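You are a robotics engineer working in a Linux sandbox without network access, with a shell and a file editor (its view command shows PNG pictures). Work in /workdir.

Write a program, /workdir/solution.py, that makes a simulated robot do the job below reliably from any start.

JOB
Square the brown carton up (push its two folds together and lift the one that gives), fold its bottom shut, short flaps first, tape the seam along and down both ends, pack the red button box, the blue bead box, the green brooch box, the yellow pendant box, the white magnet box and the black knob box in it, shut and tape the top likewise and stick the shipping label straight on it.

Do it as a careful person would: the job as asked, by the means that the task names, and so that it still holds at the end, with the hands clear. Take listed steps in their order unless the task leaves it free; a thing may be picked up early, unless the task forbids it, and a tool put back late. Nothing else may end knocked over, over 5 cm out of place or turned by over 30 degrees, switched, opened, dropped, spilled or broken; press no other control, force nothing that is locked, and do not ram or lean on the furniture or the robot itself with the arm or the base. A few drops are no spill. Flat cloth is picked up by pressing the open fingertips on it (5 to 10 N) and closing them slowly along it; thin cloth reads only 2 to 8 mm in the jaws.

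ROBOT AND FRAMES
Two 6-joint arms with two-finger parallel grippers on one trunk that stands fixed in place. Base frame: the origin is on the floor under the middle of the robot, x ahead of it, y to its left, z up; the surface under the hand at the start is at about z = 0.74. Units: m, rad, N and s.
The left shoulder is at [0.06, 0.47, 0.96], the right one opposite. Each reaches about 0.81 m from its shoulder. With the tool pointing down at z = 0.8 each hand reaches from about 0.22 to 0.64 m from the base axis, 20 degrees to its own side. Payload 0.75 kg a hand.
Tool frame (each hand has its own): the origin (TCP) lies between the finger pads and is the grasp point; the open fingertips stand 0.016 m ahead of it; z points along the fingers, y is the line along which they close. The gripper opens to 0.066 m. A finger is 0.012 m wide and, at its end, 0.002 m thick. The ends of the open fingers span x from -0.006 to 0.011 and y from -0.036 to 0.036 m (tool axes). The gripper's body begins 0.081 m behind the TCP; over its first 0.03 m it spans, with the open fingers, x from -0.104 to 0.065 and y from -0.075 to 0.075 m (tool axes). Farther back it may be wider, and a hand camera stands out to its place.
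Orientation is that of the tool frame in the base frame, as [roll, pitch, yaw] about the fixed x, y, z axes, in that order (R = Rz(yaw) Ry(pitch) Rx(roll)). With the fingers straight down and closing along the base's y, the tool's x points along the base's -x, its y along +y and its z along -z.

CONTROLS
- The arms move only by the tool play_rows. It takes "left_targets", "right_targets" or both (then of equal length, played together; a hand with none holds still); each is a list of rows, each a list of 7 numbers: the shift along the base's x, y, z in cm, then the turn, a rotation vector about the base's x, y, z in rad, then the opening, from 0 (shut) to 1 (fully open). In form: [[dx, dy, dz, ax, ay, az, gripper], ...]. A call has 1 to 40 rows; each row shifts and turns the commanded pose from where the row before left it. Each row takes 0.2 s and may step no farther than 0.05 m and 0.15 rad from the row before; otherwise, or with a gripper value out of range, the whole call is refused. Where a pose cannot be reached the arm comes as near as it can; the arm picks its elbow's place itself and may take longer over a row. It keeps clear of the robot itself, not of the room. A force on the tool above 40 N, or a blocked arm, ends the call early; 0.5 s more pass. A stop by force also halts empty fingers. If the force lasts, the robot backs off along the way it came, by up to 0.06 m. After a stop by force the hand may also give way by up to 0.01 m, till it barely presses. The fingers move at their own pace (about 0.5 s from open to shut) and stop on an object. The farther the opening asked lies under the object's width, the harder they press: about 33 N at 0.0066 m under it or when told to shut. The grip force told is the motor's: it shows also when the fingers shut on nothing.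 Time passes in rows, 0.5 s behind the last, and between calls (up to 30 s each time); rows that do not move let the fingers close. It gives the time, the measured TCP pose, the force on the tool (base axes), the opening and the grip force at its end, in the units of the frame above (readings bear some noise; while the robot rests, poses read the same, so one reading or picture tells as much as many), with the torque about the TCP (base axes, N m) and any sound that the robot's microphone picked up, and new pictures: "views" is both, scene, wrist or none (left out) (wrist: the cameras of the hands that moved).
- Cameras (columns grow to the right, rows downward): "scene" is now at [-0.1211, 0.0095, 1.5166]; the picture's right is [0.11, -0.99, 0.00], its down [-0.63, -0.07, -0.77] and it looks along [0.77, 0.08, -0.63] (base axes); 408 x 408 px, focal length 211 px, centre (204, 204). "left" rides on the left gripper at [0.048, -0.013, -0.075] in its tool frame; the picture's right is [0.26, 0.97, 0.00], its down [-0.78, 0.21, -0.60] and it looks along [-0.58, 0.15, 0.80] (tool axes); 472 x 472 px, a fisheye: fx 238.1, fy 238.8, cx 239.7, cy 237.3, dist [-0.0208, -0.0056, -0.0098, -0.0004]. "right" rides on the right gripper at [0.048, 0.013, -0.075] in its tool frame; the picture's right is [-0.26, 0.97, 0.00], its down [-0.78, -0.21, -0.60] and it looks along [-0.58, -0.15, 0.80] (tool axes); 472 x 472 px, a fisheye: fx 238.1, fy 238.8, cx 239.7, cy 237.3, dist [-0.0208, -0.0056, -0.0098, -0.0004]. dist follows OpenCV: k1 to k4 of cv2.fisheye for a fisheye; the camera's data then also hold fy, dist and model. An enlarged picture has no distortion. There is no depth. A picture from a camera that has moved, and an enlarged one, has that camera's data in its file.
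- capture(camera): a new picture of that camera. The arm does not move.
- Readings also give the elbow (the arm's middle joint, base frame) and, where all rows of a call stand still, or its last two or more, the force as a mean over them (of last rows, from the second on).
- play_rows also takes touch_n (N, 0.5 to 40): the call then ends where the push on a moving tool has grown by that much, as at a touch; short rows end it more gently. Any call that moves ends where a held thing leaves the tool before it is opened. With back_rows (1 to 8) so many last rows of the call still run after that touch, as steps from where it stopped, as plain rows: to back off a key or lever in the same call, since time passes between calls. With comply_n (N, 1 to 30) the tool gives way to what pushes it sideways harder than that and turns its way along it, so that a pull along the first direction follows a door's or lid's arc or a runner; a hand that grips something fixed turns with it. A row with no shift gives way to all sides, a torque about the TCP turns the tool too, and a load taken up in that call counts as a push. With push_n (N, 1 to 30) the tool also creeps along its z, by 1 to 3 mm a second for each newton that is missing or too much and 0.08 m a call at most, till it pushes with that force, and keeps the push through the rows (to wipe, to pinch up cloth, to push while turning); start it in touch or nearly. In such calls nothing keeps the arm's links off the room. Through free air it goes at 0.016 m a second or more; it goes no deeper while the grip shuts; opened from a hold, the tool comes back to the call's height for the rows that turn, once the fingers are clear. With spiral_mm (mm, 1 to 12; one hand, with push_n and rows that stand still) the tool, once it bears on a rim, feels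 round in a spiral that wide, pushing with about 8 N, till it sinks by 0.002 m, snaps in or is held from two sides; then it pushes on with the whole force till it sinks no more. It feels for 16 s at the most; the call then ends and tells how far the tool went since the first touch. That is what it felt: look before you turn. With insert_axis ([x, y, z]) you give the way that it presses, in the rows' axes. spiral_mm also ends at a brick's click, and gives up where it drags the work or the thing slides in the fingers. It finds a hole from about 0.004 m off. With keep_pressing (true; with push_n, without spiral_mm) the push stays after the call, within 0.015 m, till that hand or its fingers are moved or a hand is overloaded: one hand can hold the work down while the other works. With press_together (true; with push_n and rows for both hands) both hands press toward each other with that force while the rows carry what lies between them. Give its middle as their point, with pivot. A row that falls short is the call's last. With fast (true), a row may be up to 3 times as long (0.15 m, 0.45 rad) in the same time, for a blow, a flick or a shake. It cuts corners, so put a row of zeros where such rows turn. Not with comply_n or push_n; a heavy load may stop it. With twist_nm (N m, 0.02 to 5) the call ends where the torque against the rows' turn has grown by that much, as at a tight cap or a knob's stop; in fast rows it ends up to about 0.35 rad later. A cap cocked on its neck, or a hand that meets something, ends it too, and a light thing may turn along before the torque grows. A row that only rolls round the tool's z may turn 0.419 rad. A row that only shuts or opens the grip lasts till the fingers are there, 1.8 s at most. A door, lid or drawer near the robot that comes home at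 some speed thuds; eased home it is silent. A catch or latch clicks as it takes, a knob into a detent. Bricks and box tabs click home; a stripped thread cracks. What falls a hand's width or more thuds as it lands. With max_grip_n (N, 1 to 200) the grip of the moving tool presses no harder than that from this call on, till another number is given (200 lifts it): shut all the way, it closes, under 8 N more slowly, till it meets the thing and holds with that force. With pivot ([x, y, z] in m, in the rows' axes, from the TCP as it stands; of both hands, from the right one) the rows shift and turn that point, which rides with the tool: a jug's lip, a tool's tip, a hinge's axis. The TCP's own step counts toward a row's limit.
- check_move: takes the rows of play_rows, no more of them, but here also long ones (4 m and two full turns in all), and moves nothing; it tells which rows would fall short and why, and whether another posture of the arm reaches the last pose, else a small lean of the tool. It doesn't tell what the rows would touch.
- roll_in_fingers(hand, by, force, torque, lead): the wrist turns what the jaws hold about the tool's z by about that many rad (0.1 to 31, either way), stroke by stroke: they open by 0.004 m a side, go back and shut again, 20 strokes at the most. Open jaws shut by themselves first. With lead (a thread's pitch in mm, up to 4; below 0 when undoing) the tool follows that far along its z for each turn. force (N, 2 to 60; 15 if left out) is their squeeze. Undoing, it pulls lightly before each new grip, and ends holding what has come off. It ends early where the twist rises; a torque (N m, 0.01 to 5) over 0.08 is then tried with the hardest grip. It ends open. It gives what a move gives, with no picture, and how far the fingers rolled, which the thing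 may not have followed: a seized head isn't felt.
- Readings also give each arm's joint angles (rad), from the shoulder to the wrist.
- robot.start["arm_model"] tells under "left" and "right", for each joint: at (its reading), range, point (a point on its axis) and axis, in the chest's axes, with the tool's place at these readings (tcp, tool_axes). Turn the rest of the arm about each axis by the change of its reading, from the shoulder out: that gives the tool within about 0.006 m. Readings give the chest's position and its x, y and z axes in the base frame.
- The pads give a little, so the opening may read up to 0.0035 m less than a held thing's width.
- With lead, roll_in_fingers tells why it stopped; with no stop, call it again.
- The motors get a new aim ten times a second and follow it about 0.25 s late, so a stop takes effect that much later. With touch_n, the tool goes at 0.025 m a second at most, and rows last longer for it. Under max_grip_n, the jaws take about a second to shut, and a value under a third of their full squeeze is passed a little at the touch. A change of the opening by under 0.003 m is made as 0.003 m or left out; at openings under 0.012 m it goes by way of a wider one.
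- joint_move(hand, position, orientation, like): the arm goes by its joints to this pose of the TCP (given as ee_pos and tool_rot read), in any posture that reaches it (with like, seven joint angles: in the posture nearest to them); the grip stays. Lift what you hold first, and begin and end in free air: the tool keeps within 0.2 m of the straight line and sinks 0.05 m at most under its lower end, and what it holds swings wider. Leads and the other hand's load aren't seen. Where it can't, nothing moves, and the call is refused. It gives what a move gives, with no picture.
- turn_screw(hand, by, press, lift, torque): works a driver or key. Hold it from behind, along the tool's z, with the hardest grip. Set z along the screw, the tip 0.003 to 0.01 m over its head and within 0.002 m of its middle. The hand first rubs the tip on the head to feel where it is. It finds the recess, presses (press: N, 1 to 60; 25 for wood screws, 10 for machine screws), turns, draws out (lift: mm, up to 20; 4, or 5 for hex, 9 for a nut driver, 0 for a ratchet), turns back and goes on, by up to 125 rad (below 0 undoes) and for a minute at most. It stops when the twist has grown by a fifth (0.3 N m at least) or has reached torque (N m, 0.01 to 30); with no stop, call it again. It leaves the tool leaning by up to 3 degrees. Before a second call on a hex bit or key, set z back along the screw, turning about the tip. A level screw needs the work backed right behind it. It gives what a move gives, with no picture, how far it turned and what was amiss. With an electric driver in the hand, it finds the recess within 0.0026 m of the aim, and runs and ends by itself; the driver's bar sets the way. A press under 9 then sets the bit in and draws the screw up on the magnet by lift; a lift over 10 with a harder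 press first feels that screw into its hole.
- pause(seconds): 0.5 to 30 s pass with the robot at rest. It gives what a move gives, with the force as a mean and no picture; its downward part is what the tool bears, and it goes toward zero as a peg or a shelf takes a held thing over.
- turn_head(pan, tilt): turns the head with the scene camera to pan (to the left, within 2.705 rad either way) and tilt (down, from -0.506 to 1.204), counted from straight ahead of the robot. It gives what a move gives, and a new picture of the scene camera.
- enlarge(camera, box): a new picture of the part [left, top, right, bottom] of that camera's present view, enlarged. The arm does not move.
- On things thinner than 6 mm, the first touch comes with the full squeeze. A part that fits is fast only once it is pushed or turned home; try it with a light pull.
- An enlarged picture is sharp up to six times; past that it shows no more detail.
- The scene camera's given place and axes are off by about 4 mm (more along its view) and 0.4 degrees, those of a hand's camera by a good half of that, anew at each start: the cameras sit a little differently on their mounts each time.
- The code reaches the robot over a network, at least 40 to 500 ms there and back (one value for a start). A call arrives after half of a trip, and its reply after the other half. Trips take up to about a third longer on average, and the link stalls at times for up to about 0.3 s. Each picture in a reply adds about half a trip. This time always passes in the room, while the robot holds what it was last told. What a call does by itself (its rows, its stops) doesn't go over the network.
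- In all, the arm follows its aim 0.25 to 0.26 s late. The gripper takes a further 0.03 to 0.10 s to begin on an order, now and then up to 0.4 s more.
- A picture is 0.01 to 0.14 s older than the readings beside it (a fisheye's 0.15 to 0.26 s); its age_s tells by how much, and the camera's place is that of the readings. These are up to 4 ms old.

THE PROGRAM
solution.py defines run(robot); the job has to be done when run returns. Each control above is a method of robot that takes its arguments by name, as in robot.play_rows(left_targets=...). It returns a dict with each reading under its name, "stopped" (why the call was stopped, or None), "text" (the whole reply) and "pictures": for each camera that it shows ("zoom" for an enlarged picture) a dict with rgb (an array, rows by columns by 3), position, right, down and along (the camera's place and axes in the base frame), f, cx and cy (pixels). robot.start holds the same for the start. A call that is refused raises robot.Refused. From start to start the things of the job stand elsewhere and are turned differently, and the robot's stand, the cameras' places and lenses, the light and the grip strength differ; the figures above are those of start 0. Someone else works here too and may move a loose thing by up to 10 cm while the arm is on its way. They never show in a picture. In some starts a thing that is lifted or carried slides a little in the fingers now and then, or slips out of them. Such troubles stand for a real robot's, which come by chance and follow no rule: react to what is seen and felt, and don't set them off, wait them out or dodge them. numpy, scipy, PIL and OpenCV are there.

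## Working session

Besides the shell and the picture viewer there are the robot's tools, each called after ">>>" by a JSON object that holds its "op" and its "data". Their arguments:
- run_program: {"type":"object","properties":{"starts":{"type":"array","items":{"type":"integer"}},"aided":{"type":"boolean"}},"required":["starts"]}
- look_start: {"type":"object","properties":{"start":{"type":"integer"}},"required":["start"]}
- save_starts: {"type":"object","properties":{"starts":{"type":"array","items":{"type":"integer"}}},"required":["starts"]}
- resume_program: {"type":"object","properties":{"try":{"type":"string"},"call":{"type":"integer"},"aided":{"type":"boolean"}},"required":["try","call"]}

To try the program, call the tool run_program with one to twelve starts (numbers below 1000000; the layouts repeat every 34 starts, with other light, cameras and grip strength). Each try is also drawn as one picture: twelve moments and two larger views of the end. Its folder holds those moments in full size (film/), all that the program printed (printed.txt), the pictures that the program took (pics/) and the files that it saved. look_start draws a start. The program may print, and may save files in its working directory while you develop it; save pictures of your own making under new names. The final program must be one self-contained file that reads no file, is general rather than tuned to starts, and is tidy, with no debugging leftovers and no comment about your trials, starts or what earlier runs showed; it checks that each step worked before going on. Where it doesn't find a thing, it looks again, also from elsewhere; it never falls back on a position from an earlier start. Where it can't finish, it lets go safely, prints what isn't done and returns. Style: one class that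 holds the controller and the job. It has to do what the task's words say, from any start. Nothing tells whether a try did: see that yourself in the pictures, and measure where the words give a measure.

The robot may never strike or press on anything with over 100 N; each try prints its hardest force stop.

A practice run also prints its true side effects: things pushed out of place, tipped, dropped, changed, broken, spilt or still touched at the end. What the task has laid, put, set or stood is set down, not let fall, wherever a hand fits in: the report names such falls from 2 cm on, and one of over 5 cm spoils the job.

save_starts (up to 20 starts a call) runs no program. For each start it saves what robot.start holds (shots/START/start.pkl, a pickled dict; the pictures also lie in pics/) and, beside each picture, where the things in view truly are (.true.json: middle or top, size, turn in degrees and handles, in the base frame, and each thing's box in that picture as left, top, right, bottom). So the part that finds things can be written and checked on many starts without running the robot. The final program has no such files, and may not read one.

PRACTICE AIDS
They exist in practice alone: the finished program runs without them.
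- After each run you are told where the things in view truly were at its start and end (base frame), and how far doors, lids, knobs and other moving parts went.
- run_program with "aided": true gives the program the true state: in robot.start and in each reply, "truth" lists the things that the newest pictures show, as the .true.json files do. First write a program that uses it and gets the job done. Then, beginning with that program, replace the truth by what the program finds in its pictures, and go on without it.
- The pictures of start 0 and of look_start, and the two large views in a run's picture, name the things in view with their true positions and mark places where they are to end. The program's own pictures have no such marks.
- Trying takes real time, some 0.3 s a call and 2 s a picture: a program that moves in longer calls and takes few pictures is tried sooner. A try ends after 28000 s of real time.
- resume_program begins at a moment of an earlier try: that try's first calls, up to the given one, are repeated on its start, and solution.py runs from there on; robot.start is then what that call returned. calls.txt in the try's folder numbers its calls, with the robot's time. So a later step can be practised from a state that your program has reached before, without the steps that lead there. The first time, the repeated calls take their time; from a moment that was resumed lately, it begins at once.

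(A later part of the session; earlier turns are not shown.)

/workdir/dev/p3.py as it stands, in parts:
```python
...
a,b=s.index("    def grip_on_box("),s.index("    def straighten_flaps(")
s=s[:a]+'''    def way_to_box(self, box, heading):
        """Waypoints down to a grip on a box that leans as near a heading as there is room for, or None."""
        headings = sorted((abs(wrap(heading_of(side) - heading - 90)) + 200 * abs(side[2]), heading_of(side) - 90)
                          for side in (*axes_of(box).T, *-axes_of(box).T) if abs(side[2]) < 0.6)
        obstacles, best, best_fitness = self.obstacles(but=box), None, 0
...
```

```bash
cd /workdir; for r in 090_start47 091_start47 092_start47 090_start116; do echo $r; grep -B4 -A8 "== 4" runs/$r/log.txt | grep -v "travel\|==\|move\|fold_fl\|free_h" | sed 's/  */ /g' | cut -c1-160; done; python3 - <<'EOF'
import re,glob
for f in sorted(glob.glob('/workdir/runs/09[012]*/log.txt')+glob.glob('/workdir/runs/08[67]*/log.txt')):
    L=[re.sub(r'\[ +','[',re.sub(' +',' ',l)) for l in open(f)]
    i=[k for k,l in enumerate(L) if '== 4' in l]
    if not i: continue
    i=i[0]; a=re.search(r'th(\d+).*err\[.*?\] \S+ (\S+)',L[i-1]); 
    p=next(l for l in L[i:] if 'crease' in l and '/push' in l); k=next(l for l in L[i:] if 'LOOK crease' in l); b=re.search(r'th(\d+).*q(\S+).*err\[.*?\] \S+ (\S+) \w+ tf(\[.*?\])',k)
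    if a and b: print(f.split('/')[-2].replace('start',''),int(a[1])-int(a[2]),int(b[1])-int(b[3]),b[4].split()[1],end=' | ')
EOF
```

```text
090_start47
t190 stand_up:1258/grip r[461 -57 955] e[ 0 0 -4] F[-1 -1 2] w19.5
t192 pinch_card:1269/grip r[461 -57 955] e[ 0 -1 -4] F[-3 -2 0] w2.6
t193 stand_up:1260/push r[463 -57 955] e[2 0 2] F[3 1 9] w2.6
t193 LOOK stand_up:1261/find_carton inv [394 -10] phi90 th81 f[0 0 0 0] q0.23 off [ 9 -5] err[2 1] 0 -2 inv tf[0 0 0 0] tilt[1 1 2]
t197 crease_left_flap:1296/arrive l[438 125 980] e[ 1 0 -1] F[2 0 3] w0.0
t203 crease_left_flap:1297/push l[436 46 916] e[-1 -2 6] F[ 1 -1 6] w0.0
t205 LOOK crease_left_flap:1300/find_carton inv [395 -24] phi90 th92 f[-2 56 0 0] q0.27 off [ 3 -3] err[1 3] 0 -0 inv tf[ 0 56 -1 0] tilt[1 1 1]
091_start47
t209 stand_up:1269/grip r[462 -57 957] e[ 1 -1 -1] F[-3 -3 -1] w19.5
t211 pinch_card:1280/grip r[462 -57 957] e[ 1 -1 -1] F[-3 -3 0] w2.6
t212 stand_up:1271/push r[462 -57 957] e[0 0 2] F[0 1 5] w2.6
t212 LOOK stand_up:1272/find_carton inv [391 -11] phi91 th82 f[0 0 0 0] q0.24 off [ 6 -6] err[0 3] 1 -1 inv tf[0 0 0 0] tilt[0 1 1]
t216 crease_left_flap:1307/arrive l[432 127 977] e[-3 1 -4] F[1 0 4] w0.0
t217 crease_left_flap:1307/arrive l[438 127 983] e[2 1 1] F[-7 3 -1] w0.0
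t223 crease_left_flap:1308/push l[436 46 918] e[ 0 -3 9] F[ 1 -2 13] w0.0
t225 LOOK crease_left_flap:1311/find_carton inv [396 -41] phi89 th93 f[-2 30 2 2] q0.21 off [ 6 -20] err[ 1 -5] 0 -6 inv tf[0 2 0 0] tilt[1 0 1]
092_start47
t186 stand_up:1269/grip r[461 -57 958] e[ 0 0 -1] F[1 0 2] w19.5
t188 pinch_card:1280/grip r[461 -57 958] e[ 0 0 -1] F[-1 0 3] w2.6
t189 stand_up:1271/push r[463 -57 958] e[2 0 2] F[ 7 2 12] w2.6
t189 LOOK stand_up:1272/find_carton inv [394 -8] phi90 th82 f[0 0 0 0] q0.24 off [ 9 -4] err[1 3] 1 -1 inv tf[0 0 0 0] tilt[1 1 2]
t193 crease_left_flap:1307/arrive l[438 127 980] e[ 1 -1 -1] F[1 0 4] w0.0
t199 crease_left_flap:1308/push l[436 47 918] e[-1 -4 9] F[ 1 -2 11] w0.0
t202 LOOK crease_left_flap:1311/find_carton inv [ 425 -112] phi90 th90 f[ 1 78 22 -11] q0.16 off [ 32 -93] err[ 13 -42] 2 -39 inv tf[0 2 0 0] tilt[1 1 1]
090_start116
t196 stand_up:1258/grip r[462 -52 959] e[0 0 0] F[0 0 2] w19.4
t198 pinch_card:1269/grip r[463 -52 958] e[1 0 0] F[ 7 4 10] w2.3
t198 stand_up:1260/push r[463 -52 958] e[0 0 2] F[5 3 9] w2.3
t198 LOOK stand_up:1261/find_carton inv [389 -6] phi90 th84 f[0 0 0 0] q0.27 off [ 4 -1] err[6 1] 0 0 inv tf[0 0 0 0] tilt[1 0 3]
t203 crease_left_flap:1296/arrive l[443 134 977] e[ 1 0 -4] F[0 0 3] w0.0
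t204 crease_left_flap:1296/arrive l[441 134 984] e[-1 0 3] F[ 4 -2 -2] w0.0
t210 crease_left_flap:1297/push l[450 47 949] e[ 9 -11 39] F[ 4 -7 20] w0.0
t212 LOOK crease_left_flap:1300/find_carton inv [385 -5] phi88 th86 f[-2 34 -2 -1] q0.28 off [-4 8] err[6 1] -1 0 inv tf[-1 34 -1 0] tilt[1 1 2]
086_2 83 87 57 | 086_3 84 87 58 | 086_47 86 88 57 | 086_48 84 88 57 | 086_50 83 88 57 | 086_7 85 87 58 | 087_36 86 90 59 | 087_40 82 88 56 | 087_41 84 93 57 | 087_45 84 90 57 | 087_46 84 87 56 | 087_51 83 87 57 | 087_52 84 87 58 | 090_102 83 92 57 | 090_103 85 88 57 | 090_106 82 87 54 | 090_108 84 87 57 | 090_110 82 88 57 | 090_116 84 86 34 | 090_41 86 88 57 | 090_45 84 87 56 | 090_47 83 92 56 | 090_49 86 87 58 | 091_110 82 87 57 | 091_136 82 88 56 | 091_137 85 88 55 | 091_139 88 87 58 | 091_141 84 88 57 | 091_143 83 88 58 | 091_145 85 87 57 | 091_148 83 88 54 | 091_152 84 87 54 | 091_153 86 88 57 | 091_155 78 87 58 | 091_47 83 99 2 | 092_110 82 88 57 | 092_136 83 87 56 | 092_155 85 87 58 | 092_47 83 129 2 | 
```

```bash
cd /workdir && ls && wc -l src/*.py && grep -n "NEAR_LEAN" -r src dev | head && cat mk.sh && cat dev/x4.py
```

```text
__pycache__
dev
lv.sh
mk.sh
pics
runs
shots
solution.py
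src
start0
stats0.py
v.png
   321 src/a_base.py
   155 src/b_calib.py
   289 src/c_vision.py
   255 src/d_ctl.py
   131 src/e_look.py
   836 src/f_job.py
     4 src/z_tail.py
  1991 total
src/f_job.py:208:        self.push(left=[near(angle) for angle in np.linspace(10, NEAR_LEAN, 5)])
dev/x4.py:3:        global NEAR_LEAN
dev/x4.py:4:        super().survey(); NEAR_LEAN = 38 if s.gun.centre[1] > -0.28 else 44; s.say('LEAN', NEAR_LEAN, loud=True)
#!/bin/bash
# ./mk.sh "LAST=3; RESUME='066_start4'; FIRST=2"   -> dev build ; ./mk.sh final -> real program
cd /workdir
if [ "$1" = final ]; then cat src/*.py > solution.py; else cat src/*.py dev/wrap.py > solution.py; echo "$1" >> solution.py; shift; for f in "$@"; do cat $f >> solution.py; done; fi
python3 -m py_compile solution.py
class Lean(Own):
    def survey(s):
        global NEAR_LEAN
        super().survey(); NEAR_LEAN = 38 if s.gun.centre[1] > -0.28 else 44; s.say('LEAN', NEAR_LEAN, loud=True)
```

```bash
cd /workdir && sed -n 1,420p src/f_job.py
```

```text
    # ------------------------------------------------------------ squaring the carton up

    def slide_flat(self, goal):
        """Drag the flat carton under the fingertips till it lies square to the robot at a goal."""
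        def fingers(t, height):
            phi = self.carton.phi + t * (90 - self.carton.phi)
            middle = self.carton.centre + t * (goal - self.carton.centre) + (TABLE + height) * UP
            return [tip_corner(middle + 0.105 * s * level_axes(phi)[0], aim(phi + 90 + 90 * s, 15)) for s in (1, -1)]

        top = WIDTH * sin(self.carton.theta)
        self.approach_carton(lambda: fingers(0, top + 0.075))
        self.arrive(*fingers(0, top + 0.035))
        self.push_both([fingers(t, 0.007) for t in np.linspace(0, 1.08, 5)], step=0.008)
        self.move(*fingers(1, top + 0.075))
        self.find_carton(centre=goal, phi=90, slack=0.04, theta_slack=30 * (top > 0.025))

    def on_folds(self, theta, squeeze, start, goal, lift=0.0, slid=0.0):
        """Waypoints that hold the two folds with the carton opened to an angle.

        The left hand stands on the table till the carton rocks on its lower edge, which keeps
        the push level; from then on the carton slides from a start to a goal."""
        t = np.clip((theta - 68) / 50, slid, 1)
        phi = start.phi + t * (90 - start.phi)
        u = level_axes(phi)[0]
        edge = ((1 - t) * (start.centre + WIDTH / 2 * cos(start.theta) * u) + t * goal - LENGTH / 2 * u
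                + (TABLE + CARD + lift) * UP)
        rock = max(0, theta - 60) / 2
        left = edge + LENGTH * (cos(rock) * u + sin(rock) * UP) - 0.002 * UP
        right = edge + WIDTH * (sin(theta - rock) * UP - cos(theta - rock) * u)
        inward, left_share = unit(right - left), min(squeeze / 2, 0.008 + rock / 5000)
        return (tip_corner(left + left_share * inward, aim(phi + 180, min(45, 15 + 1.5 * rock))),
                tip_corner(right - (squeeze - left_share) * inward, aim(phi, 15 + min(theta, 90) / 3)))

    def crack_open(self, goal, aim_off):
        """Push the folds together and lift the right one; if the carton gives, open it all the way."""
        def fingers(squeeze, lift=0.0):
            left, right = self.on_folds(self.carton.theta, squeeze, self.carton, goal, lift)
            return (left[0] + 0.004 * (squeeze < 0) * UP, *left[1:]), (right[0] + aim_off * UP, *right[1:])

        self.approach_carton(lambda: fingers(-0.024, 0.07))
        start = self.carton
        self.arrive(*fingers(-0.024, 0.016))
        for squeeze in (-0.021, -0.014, -0.008, -0.003):
            self.move(*fingers(squeeze), step=0.006, touching=(LEFT,))
        with suppress(RuntimeError):
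            self.push(*fingers(0.014), step=0.004)
            self.push_both([self.on_folds(start.theta + more, squeeze, start, goal)
                            for more, squeeze in ((8, 0.026), (18, 0.03), (28, 0.026))], step=0.008)
        left, right = (position + axes @ vec(-0.006, 0, 0.016) for position, axes in map(self.pose, SIDE))
        theta = np.degrees(np.arcsin(np.clip((right[2] - TABLE - CARD) / WIDTH, 0, 1)))
        centre = left - (LENGTH + WIDTH * cos(theta)) / 2 * level_axes(start.phi)[0]
        self.find_carton(centre=centre * vec(1, 1, 0), theta=theta, theta_slack=90)
        if self.carton.theta > start.theta + 18:
            self.overbend(start, goal)
        else:
            self.move_both([self.on_folds(theta, -0.03, start, goal, lift) for lift in (0.005, 0.07)], step=0.012)

    def overbend(self, start, goal):
        """Bend the creases well past square, so that the carton springs back to just short of square."""
        self.push_both([self.on_folds(theta, 0.022, start, goal) for theta in np.linspace(self.carton.theta + 10, 133, 10)])
        self.reading = self.robot.pause(seconds=6)
        self.push_both([self.on_folds(theta, 0.012, start, goal, slid=1) for theta in (120, 105, 90)])
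        self.move_both([self.on_folds(90, squeeze, start, goal, lift, 1) for squeeze, lift in ((-0.08, 0.015), (-0.1, 0.08))])
        self.carton = changed(self.carton, centre=goal, phi=90, theta=80)

    def plan_spots(self):
        """Choose where to work between the two boards; returns a place for the flat carton, short of the tape roll."""
        left = min(box.centre[1] for box in self.boxes) - 0.055
        right = (self.gun.centre + rot_z(self.gun.phi) @ vec(-0.075, 0.067, 0))[1]
        self.spot = vec(np.clip(self.gun.centre[0] - 0.1, 0.385, 0.4), np.clip(-0.005, right + 0.133, left - 0.143), 0)
        self.packing_spot = vec(0.365, min(0.05, left - 0.125), 0)
        return vec(max(0.345, self.gun.centre[0] - 0.085), (left + right) / 2, 0)

    def square_up(self):
        flat_place = self.plan_spots()
        goal = vec(0.455, np.clip(0.02, flat_place[1] - 0.04, flat_place[1] + 0.02), 0)
        aims, slides = [0.0, 0.0015, -0.0015, 0.003, -0.003] * 2, 0
        for _ in range(14):
            start = self.carton
            if start.theta > 62:
                return
            astray = max(norm((start.centre - flat_place) * (0.6, 1, 0)) / 0.009, abs(start.phi - 90) / 4)
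            if start.theta < 30 and astray > (1 if start.theta < 10 else 3) + slides // 2:
                self.slide_flat(flat_place)
                slides += 1
            elif aims:
                self.crack_open(goal, aims.pop(0))
                self.step_aside(LEFT, RIGHT)
                self.find_carton(slack=0.04, theta_slack=90)
        raise RuntimeError('the carton does not open')

    def stand_up(self):
        """Stand the carton bottom up by its upper flap, which the right hand keeps hold of."""
        def flap_grip(back=0.0, lift=0.0):
            centre, axes, _ = carton_blocks(self.carton)[4 + FAR_FLAP]
            tool = rot_z(self.carton.phi - 90) @ rot_y(-90) @ aim(90, 30)
            return centre + axes @ vec(-0.04, 0.008, 0) - back * tool[:, 2] + lift * UP, tool, 0.6

        if self.carton.stance != LYING:
            return
        self.square_up()
        self.approach_carton(lambda: (None, flap_grip(0.07, 0.03)))
        self.arrive(right=flap_grip(0.055))
        self.arrive(right=flap_grip())
        self.pinch_card(RIGHT)
        carton, (grip, tool, _) = self.carton, flap_grip()
        lever = grip - carton.centre - (TABLE + CARD + WIDTH / 2 * sin(carton.theta)) * UP

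        def raised(t, lift):
            swing = rot_y(90 * t) @ rot_z(t * (90 - carton.phi))
            height = TABLE + WIDTH / 2 * cos(90 * t) + (FLAP + HEIGHT / 2) * sin(90 * t) + lift
            return carton.centre + t * (self.spot - carton.centre) + height * UP + swing @ lever, swing @ tool, 0

        self.carton = changed(carton, stance=INVERTED, centre=self.spot, phi=90)
        self.move(right=[raised(t, 0.025 * min(1, 3 * t)) for t in np.arange(1, 7) / 6], step=0.015)
        self.push(right=raised(1, 0.002), step=0.008)
        # A new grip lets the carton settle, in case it has slid in the fingers.
        self.grip(RIGHT, 0.3)
        self.pinch_card(RIGHT)
        self.push(right=(self.pose(RIGHT)[0] - 0.002 * UP, None, None))
        self.find_carton(slack=0.03, theta_slack=12)

    # ------------------------------------------------------------ shutting an end

    def holds_card(self, hand):
        return 0.001 < self.width(hand) < 0.012

    def pinch_card(self, hand):
        self.grip(hand, 0)
        if not self.holds_card(hand):
            raise RuntimeError(f'the {hand} hand missed the flap')

    def on_flap(self, flap, angle, radius, off, aside=0.0):
        """The point at a radius from a flap's hinge and `off` its outer face, were it folded in by an angle."""
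        u, v = level_axes(self.carton.phi)
        out, along = ((-v, u), (u, v), (v, u), (-u, v))[flap]
        hinge = (self.carton.centre + ((LENGTH if flap % 2 else WIDTH) - CARD) / 2 * out
                 + (RIM[self.carton.stance] - flap % 2 * CARD) * UP)
        return (hinge + aside * along + radius * (cos(angle) * UP - sin(angle) * out)
                + (CARD + off) * (cos(angle) * out + sin(angle) * UP))

    def crease_left_flap(self):
        """With the far flap held, bend the left flap far in; that also pushes the carton square.

        The push is high up and close to the held wall, so that the flap gives before the walls do."""
        v = level_axes(self.carton.phi)[1]
        skew = max(0, WIDTH * cos(self.carton.theta))
        far_wall = carton_blocks(self.carton)[FAR_FLAP][0] * vec(1, 1, 0)
        self.carton = changed(self.carton, centre=far_wall - (WIDTH + CARD) / 2 * v, theta=90)
        aside = (self.pose(RIGHT)[0] - self.carton.centre) @ v - np.clip(0.005 + 0.7 * skew, 0.016, 0.04)

        def fingers(angle, radius, off=0.0):
            return tip(self.on_flap(LEFT_FLAP, angle, radius, off, aside), aim(self.carton.phi + 205, 45), 0)

        self.travel(left=fingers(0, 0.12, 0.04))
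        self.arrive(left=fingers(0, 0.062, 0.03))
        self.push(left=[fingers(angle, np.interp(angle, (65, 108), (0.062, 0.044))) for angle in range(0, 109, 12)],
                  step=0.008, hold=5)
        self.move(left=[fingers(angle, 0.045, 0.01) for angle in (75, 45)] + [fingers(10, 0.12, 0.03)])
        self.find_carton(flaps=[self.carton.flaps[NEAR_FLAP], 55, self.carton.flaps[FAR_FLAP], 0], theta_slack=10, flap_slack=25)
        if self.carton.flaps[LEFT_FLAP] < 47:
            raise RuntimeError('the left flap does not fold')

    def short_flaps_held(self, felt_down=False):
        """Judged by three angles together, as the far flap then points at the camera and shades the others."""
        _, left, far, right = self.carton.flaps
        return left + far + right > 170 and (felt_down or far > 36)

    def fold_flaps(self):
        """With the far flap held, fold the short flaps down and lay the far flap over them.

        The left hand grips the near flap so deep that its inner finger holds the left flap down,
        and leans it over both short flaps while the right hand goes from the right to the far flap.
        The right hand then holds the carton down, as it may cling to the left hand's finger."""
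        if self.short_flaps_held():
            return
        if not self.holds_card(RIGHT):
            self.straighten_flaps()
        self.crease_left_flap()
        phi, rest = self.carton.phi, min(15, self.carton.flaps[NEAR_FLAP])
        u, v = level_axes(phi)
        hinge = self.on_flap(NEAR_FLAP, 0, 0, -CARD)
        grip, tool, _ = tip(hinge + 0.068 * u + 0.002 * (UP - v), aim(phi + 180, 47), 0)
        edge = grip + FLAP * (cos(rest) * UP + sin(rest) * v)
        self.arrive(left=(edge + 0.035 * UP + 0.03 * u, tool, 0.6))
        self.push(left=[(edge - 0.018 * UP + 0.02 * u, None, 0.6), (grip + 0.05 * UP + 0.015 * u, None, 0.5)])
        if self.short_by(LEFT) > 0.012:
            raise RuntimeError('the left hand does not get over the near flap')
        self.push(left=[(grip + 0.025 * UP, None, 0.45), (grip, None, 0.45)])
        self.pinch_card(LEFT)
        self.withdraw(RIGHT, 0.6)

        def near(angle):
            swing = turned(np.radians(angle) * u)
            return hinge + swing @ (grip - hinge), swing @ tool, 0

        def right(angle, radius, off=0.0, aside=-0.025):
            return tip(self.on_flap(RIGHT_FLAP, angle, radius, off + 0.003, aside), aim(phi, 45), 0.4)

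        def far(angle, radius, off=0.0):
            flare = FLAP * sin(max(0, -angle))
            return tip(self.on_flap(FAR_FLAP, max(0, angle), radius, off + flare + 0.004, -0.048), aim(phi, 45), 0)

        self.travel(right=right(0, 0.12, 0.04))
        self.arrive(right=right(0, 0.055, 0.025))
        self.push(right=[right(angle, 0.055 - min(angle, 75) / 4400) for angle in range(0, 106, 15)]
                  + [right(105, 0.038, 0, 0.015)])
        self.push(left=[near(angle) for angle in np.linspace(10, NEAR_LEAN, 5)])
        self.move(right=[right(60, 0.05, 0.02, 0.015), right(20, 0.09, 0.04, 0.015)], step=0.015)
        behind = far(min(rest, 0), 0.055, 0.022)
        self.arrive(right=[(behind[0] + lift * UP - back * u, *behind[1:])
                           for lift, back in ((0.065, 0.09), (0.045, 0.03), (0, 0))])
        self.push(right=[far(angle, 0.055 - max(angle, 0) / 9000) for angle in np.linspace(min(rest, 0), 100, 10)])
        felt_down = self.short_by(RIGHT) < 0.021
        self.push(left=[near(angle) for angle in (38, 30, 20)])
        self.grip(LEFT, 0.4)
        self.move(left=(near(20)[0] + turned(np.radians(20) * u) @ (0.1 * UP + 0.04 * u), None, None))
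        self.move(right=[far(angle, 0.05, 0.005) for angle in (75, 45, 25)] + [far(15, 0.1, 0.03)])
        self.carton = changed(self.carton, flaps=[20, 85, 47, 85])
        self.step_aside(LEFT, RIGHT)
        self.find_carton(flap_slack=30)
        if not self.short_flaps_held(felt_down):
            raise RuntimeError('the far flap does not stay over the short flaps')

    def carton_at(self, spot, phi, leeway):
        return norm(self.carton.centre - spot) < 0.015 * leeway and abs(self.carton.phi - phi) < 5 * leeway

    def shift_carton(self, spot, phi, leeway=1):
        """Slide the standing carton to a spot and turn it, as far at a time as the hands reach.

        They hold two opposite corners, or the short flaps while the top is open."""
        def fingers(t, off, lift=0.0):
            heading = self.carton.phi + t * (phi - self.carton.phi)
            u, v = level_axes(heading)
            middle = self.carton.centre + t * (spot - self.carton.centre) + (RIM[self.carton.stance] - 0.032 + lift) * UP
            if top_open:
                return [(middle + s * LENGTH / 2 * u - 0.02 * v + (0.08 + lift) * UP,
                         aim(heading - 90, 20 + 80 * stretch), 0.7 * (off > 0)) for s in (1, -1)]
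            corner = (LENGTH / 2 + lift) * u + WIDTH / 2 * diagonal * v + (off - 0.033) * unit(u + diagonal * v)
            return [tip(middle + s * corner,
                        turned(stretch * vec(-s, -1, 0)) @ aim(heading + 90 + 90 * s - 45 * diagonal, 25), 1)
                    for s in (1, -1)]

        def within_reach(t):
            return all(self.ease_at(hand, *place[:2]) > least
                       for off, lift, least in ((0, 0, 0.2), (0.035, 0, 0), (0.04, 0.04, 0.2))
                       for hand, place in zip(SIDE, fingers(t, off, lift)))

        top_open = self.carton.stance == UPRIGHT and max(self.carton.flaps) < 15
        for _ in range(5):
            if self.carton_at(spot, phi, leeway):
                return
            ways = []
            for stretch, diagonal in product((0, 0.25), (1, -1)):
                ways.append((list(takewhile(within_reach, np.linspace(0, 1, 9))), stretch, diagonal))
            way, stretch, diagonal = max(ways, key=lambda entry: len(entry[0]))
            if len(way) < 2:
                break
            self.approach_carton(lambda: fingers(0, 0.04, 0.04))
            self.arrive(*fingers(0, 0.03))
            self.push_both([fingers(t, -0.004) for t in 3 * top_open * [0] + way])
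            self.move_both([fingers(way[-1], 0.035), fingers(way[-1], 0.04, 0.04)])
            self.carton = changed(self.carton, centre=self.carton.centre + way[-1] * (spot - self.carton.centre),
                                  phi=self.carton.phi + way[-1] * (phi - self.carton.phi))
            self.step_aside(LEFT, RIGHT)
            self.find_carton()
        raise RuntimeError('the carton does not go to its place')

    def shut_end(self):
        """Turn the carton for taping and crease both long flaps down together."""
        def fingers(angle, radius, off=0.0):
            phi = self.carton.phi
            return (tip(self.on_flap(FAR_FLAP, angle, radius, off, 0.005), aim(phi + 135, 47), 0),
                    tip(self.on_flap(NEAR_FLAP, angle, radius, off, -0.005), aim(phi - 55, 45), 0))

        self.shift_carton(self.spot, TAPING_HEADING)
        self.approach_carton(lambda: fingers(10, 0.11, 0.04))
        self.arrive(*fingers(10, 0.055, 0.02))
        self.push_both([fingers(angle, 0.055 - angle / 6400) for angle in range(15, 91, 15)]
                       + [fingers(90, 0.041, -0.008)], hold=10)
        self.move_both([fingers(75, 0.045), fingers(55, 0.05), fingers(35, 0.06, 0.02), fingers(20, 0.09, 0.05)],
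                       step=0.015)
        self.carton = changed(self.carton, flaps=[47, 87, 47, 87])
        self.step_aside(LEFT, RIGHT)
        self.find_carton(flap_slack=35)
        if min(self.carton.flaps[NEAR_FLAP], self.carton.flaps[FAR_FLAP]) < 36:
            raise RuntimeError('the long flaps do not fold')

    # ------------------------------------------------------------ taping

    def holding_gun(self, origin, axes):
        """Waypoint that puts the held gun at a place."""
        tool = axes @ self.held_gun.axes.T
        return origin - tool @ self.held_gun.origin, tool, 0

    def fetch_gun(self):
        def handle(back):
            grip = self.gun.centre + axes_of(self.gun) @ GUN_GRIP
            tool = max((axes_of(self.gun) @ aim(0, lean, 180) for lean in (GUN_LEAN[self.carton.stance], 20)),
                       key=lambda axes: min(0.4, self.ease_at(RIGHT, grip, axes)))
            return grip - back * tool[:, 2], tool, 0.7

        if self.held_gun:
            self.return_gun()
        if self.gun_home:
            self.recover_gun()
        self.shift_carton(self.spot, TAPING_HEADING, 1.5)
        self.approach(self.gun, RIGHT, lambda: handle(0.07))
        self.grip_gun(*handle(0))
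        self.gun_home = self.gun_home or changed(self.gun)
        self.travel(right=[(handle(0)[0] + 0.09 * UP, handle(0)[1], 0), *self.gun_swing()])

    def grip_gun(self, position, tool, opening):
        self.arrive(right=(position - 0.05 * tool[:, 2], tool, opening))
        self.arrive(right=(position, tool, opening), step=0.012)
        self.grip(RIGHT, 0)
        if not 0.018 < self.width(RIGHT) < 0.034:
            raise RuntimeError('the hand missed the handle of the tape gun')
        position, tool = self.pose(RIGHT)
        self.note_held_gun(SimpleNamespace(origin=(self.gun.centre - position) @ tool, axes=tool.T @ axes_of(self.gun)))

    def plan_regrip(self):
        """A grip on the fallen gun's handle, and the same with the gun on its board and as near the right way as can be."""
        def waypoint(gun, grip):
            return gun.centre + axes_of(gun) @ vec(-0.06, GUN_GRIP[1], 0), axes_of(gun) @ grip, 0.8

        def fits(gun, grip):
            return self.fitness(RIGHT, waypoint(gun, grip), obstacles + blocks_of(gun)[1:]) > 0.5

        obstacles, home = self.obstacles(but=self.gun), self.gun_home
        grips = [rot_x(side) @ aim(0, lean, flip)
                 for lean, side, flip in product((35, 15, 55, -5, -25), range(0, 360, 90), (180, 0))]
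        grips = [grip for grip in grips if fits(self.gun, grip)]
        for roll, turn in product((0, 35, -35, 105, -105, 180), (0, 30, -30, 60, -60, 150, -150, 180)):
            goal = resting(changed(home, centre=home.centre + vec(-0.025, 0.01, 0), phi=home.phi + turn, rest=rot_x(roll)), BOARD)
            if gap_between(blocks_of(goal), obstacles) > 0.01:
                for grip in (grip for grip in grips if fits(goal, grip)):
                    return waypoint(self.gun, grip), waypoint(goal, grip), goal
        return None

    def recover_gun(self):
        """Bring the fallen gun back to its board and roll it right side up there, a part of the way with each grip.

        Its nose sags in such a grip, so it is lifted high and laid down nose first."""
        for _ in range(6):
            if self.gun.lost_at is not None:
                self.find_fallen(self.gun, RIGHT)
            if (norm(self.gun.centre - self.gun_home.centre) < 0.07
                    and norm(turn_of(axes_of(self.gun) @ axes_of(self.gun_home).T)) < 0.6):
                return
            if not self.plan_regrip():
                self.shift_carton(self.packing_spot, 90)
            if not (plan := self.plan_regrip()):
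                break
            (start, tool, opening), (end, end_tool, _), goal = plan
            self.travel(right=(start - 0.07 * tool[:, 2], tool, opening))
            self.gun.lost_at = self.gun.centre
            self.grip_gun(start, tool, opening)
            self.move(right=(start + 0.17 * UP + 0.04 * self.inward(RIGHT), None, None))
            self.travel(right=(end + 0.17 * UP + 0.06 * axes_of(goal)[:, 0], end_tool, 0))
            self.push(right=[(end + lift * UP, None, None) for lift in (0.06, 0.004)])
            self.gun = changed(goal, lost_at=goal.centre)
            self.note_held_gun(None)
            self.withdraw(RIGHT, 1, 0.1)
            self.move(right=(self.arms[RIGHT].position + 0.08 * UP, None, None))
        raise RuntimeError('the tape gun has slipped out and cannot be taken up again')

    def settle_gun(self):
        """If the gun has sagged in the fingers, push it back with the left hand while it hangs nose down."""
        wanted = GUN_LEAN[self.carton.stance]
        grip = vec(0.4, -0.03, 1.19)

        def finger(off):
            return tip(grip + rot_z(55) @ vec(0.02 + off, -0.024, -0.108), aim(-100, 60), 0)

        for further in (0.0, 0.006, 0.012, None):
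            self.find_held_gun()
            if np.degrees(np.arcsin(self.held_gun.axes[2, 0])) < wanted + 6:
                return
            if further is not None:
                self.travel(right=(grip, aim(55, 90 - wanted), 0))
                self.travel(left=finger(0.08))
                self.push(left=finger(-further), step=0.008, hold=1)
                self.move(left=finger(0.08))
                self.travel(right=self.gun_swing()[1])
        raise RuntimeError('the tape gun sits askew in the hand')

    def gun_swing(self):
        """Waypoints on which the gun turns between lying level and hanging nose down."""
        y = min(self.gun_home.centre[1], self.spot[1] - 0.25)
        return (vec(0.46, y, 1.0), aim(45, 45, -80), 0), (vec(0.48, y + 0.05, 1.12), aim(55, 65), 0)

    def note_held_gun(self, held):
        arm, self.held_gun = self.arms[RIGHT], held
        arm.laden, arm.load = bool(held), gun_blocks(held.origin, held.axes) if held else []

    def return_gun(self):
        def home(lift):
            return self.holding_gun(self.gun_home.centre + lift * UP, axes_of(self.gun_home) @ rot_y(-3))

        self.travel(right=[*self.gun_swing()[::-1], home(0.09), home(0.02)])
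        self.push(right=home(0.002))
        self.gun, self.gun_home = self.gun_home, None
        self.note_held_gun(None)
        self.withdraw(RIGHT, 0.7, 0.045)
        self.move(right=(self.arms[RIGHT].position + 0.06 * UP, None, None))

    def roller_at(self, along, height, tilt, aside=0.0, twist=0.0):
        """Waypoint that puts the gun's roller over the seam, with the nose down and tilted back.

        A twist tilts the hand farther than the gun, which presses the roller on."""
        u, v = level_axes(self.carton.phi)
        nose = -cos(tilt) * UP - sin(tilt) * u
        axes = np.c_[nose, np.cross(-v, nose), -v]
        position, tool, _ = self.holding_gun(self.on_top(along, aside, height) - axes @ GUN_ROLLER, axes)
        return position, turned(-np.radians(twist) * v) @ tool, 0

    def roll(self, *places):
        self.push(right=[self.roller_at(*place) for place in places], step=0.006, turn=0.06)
```

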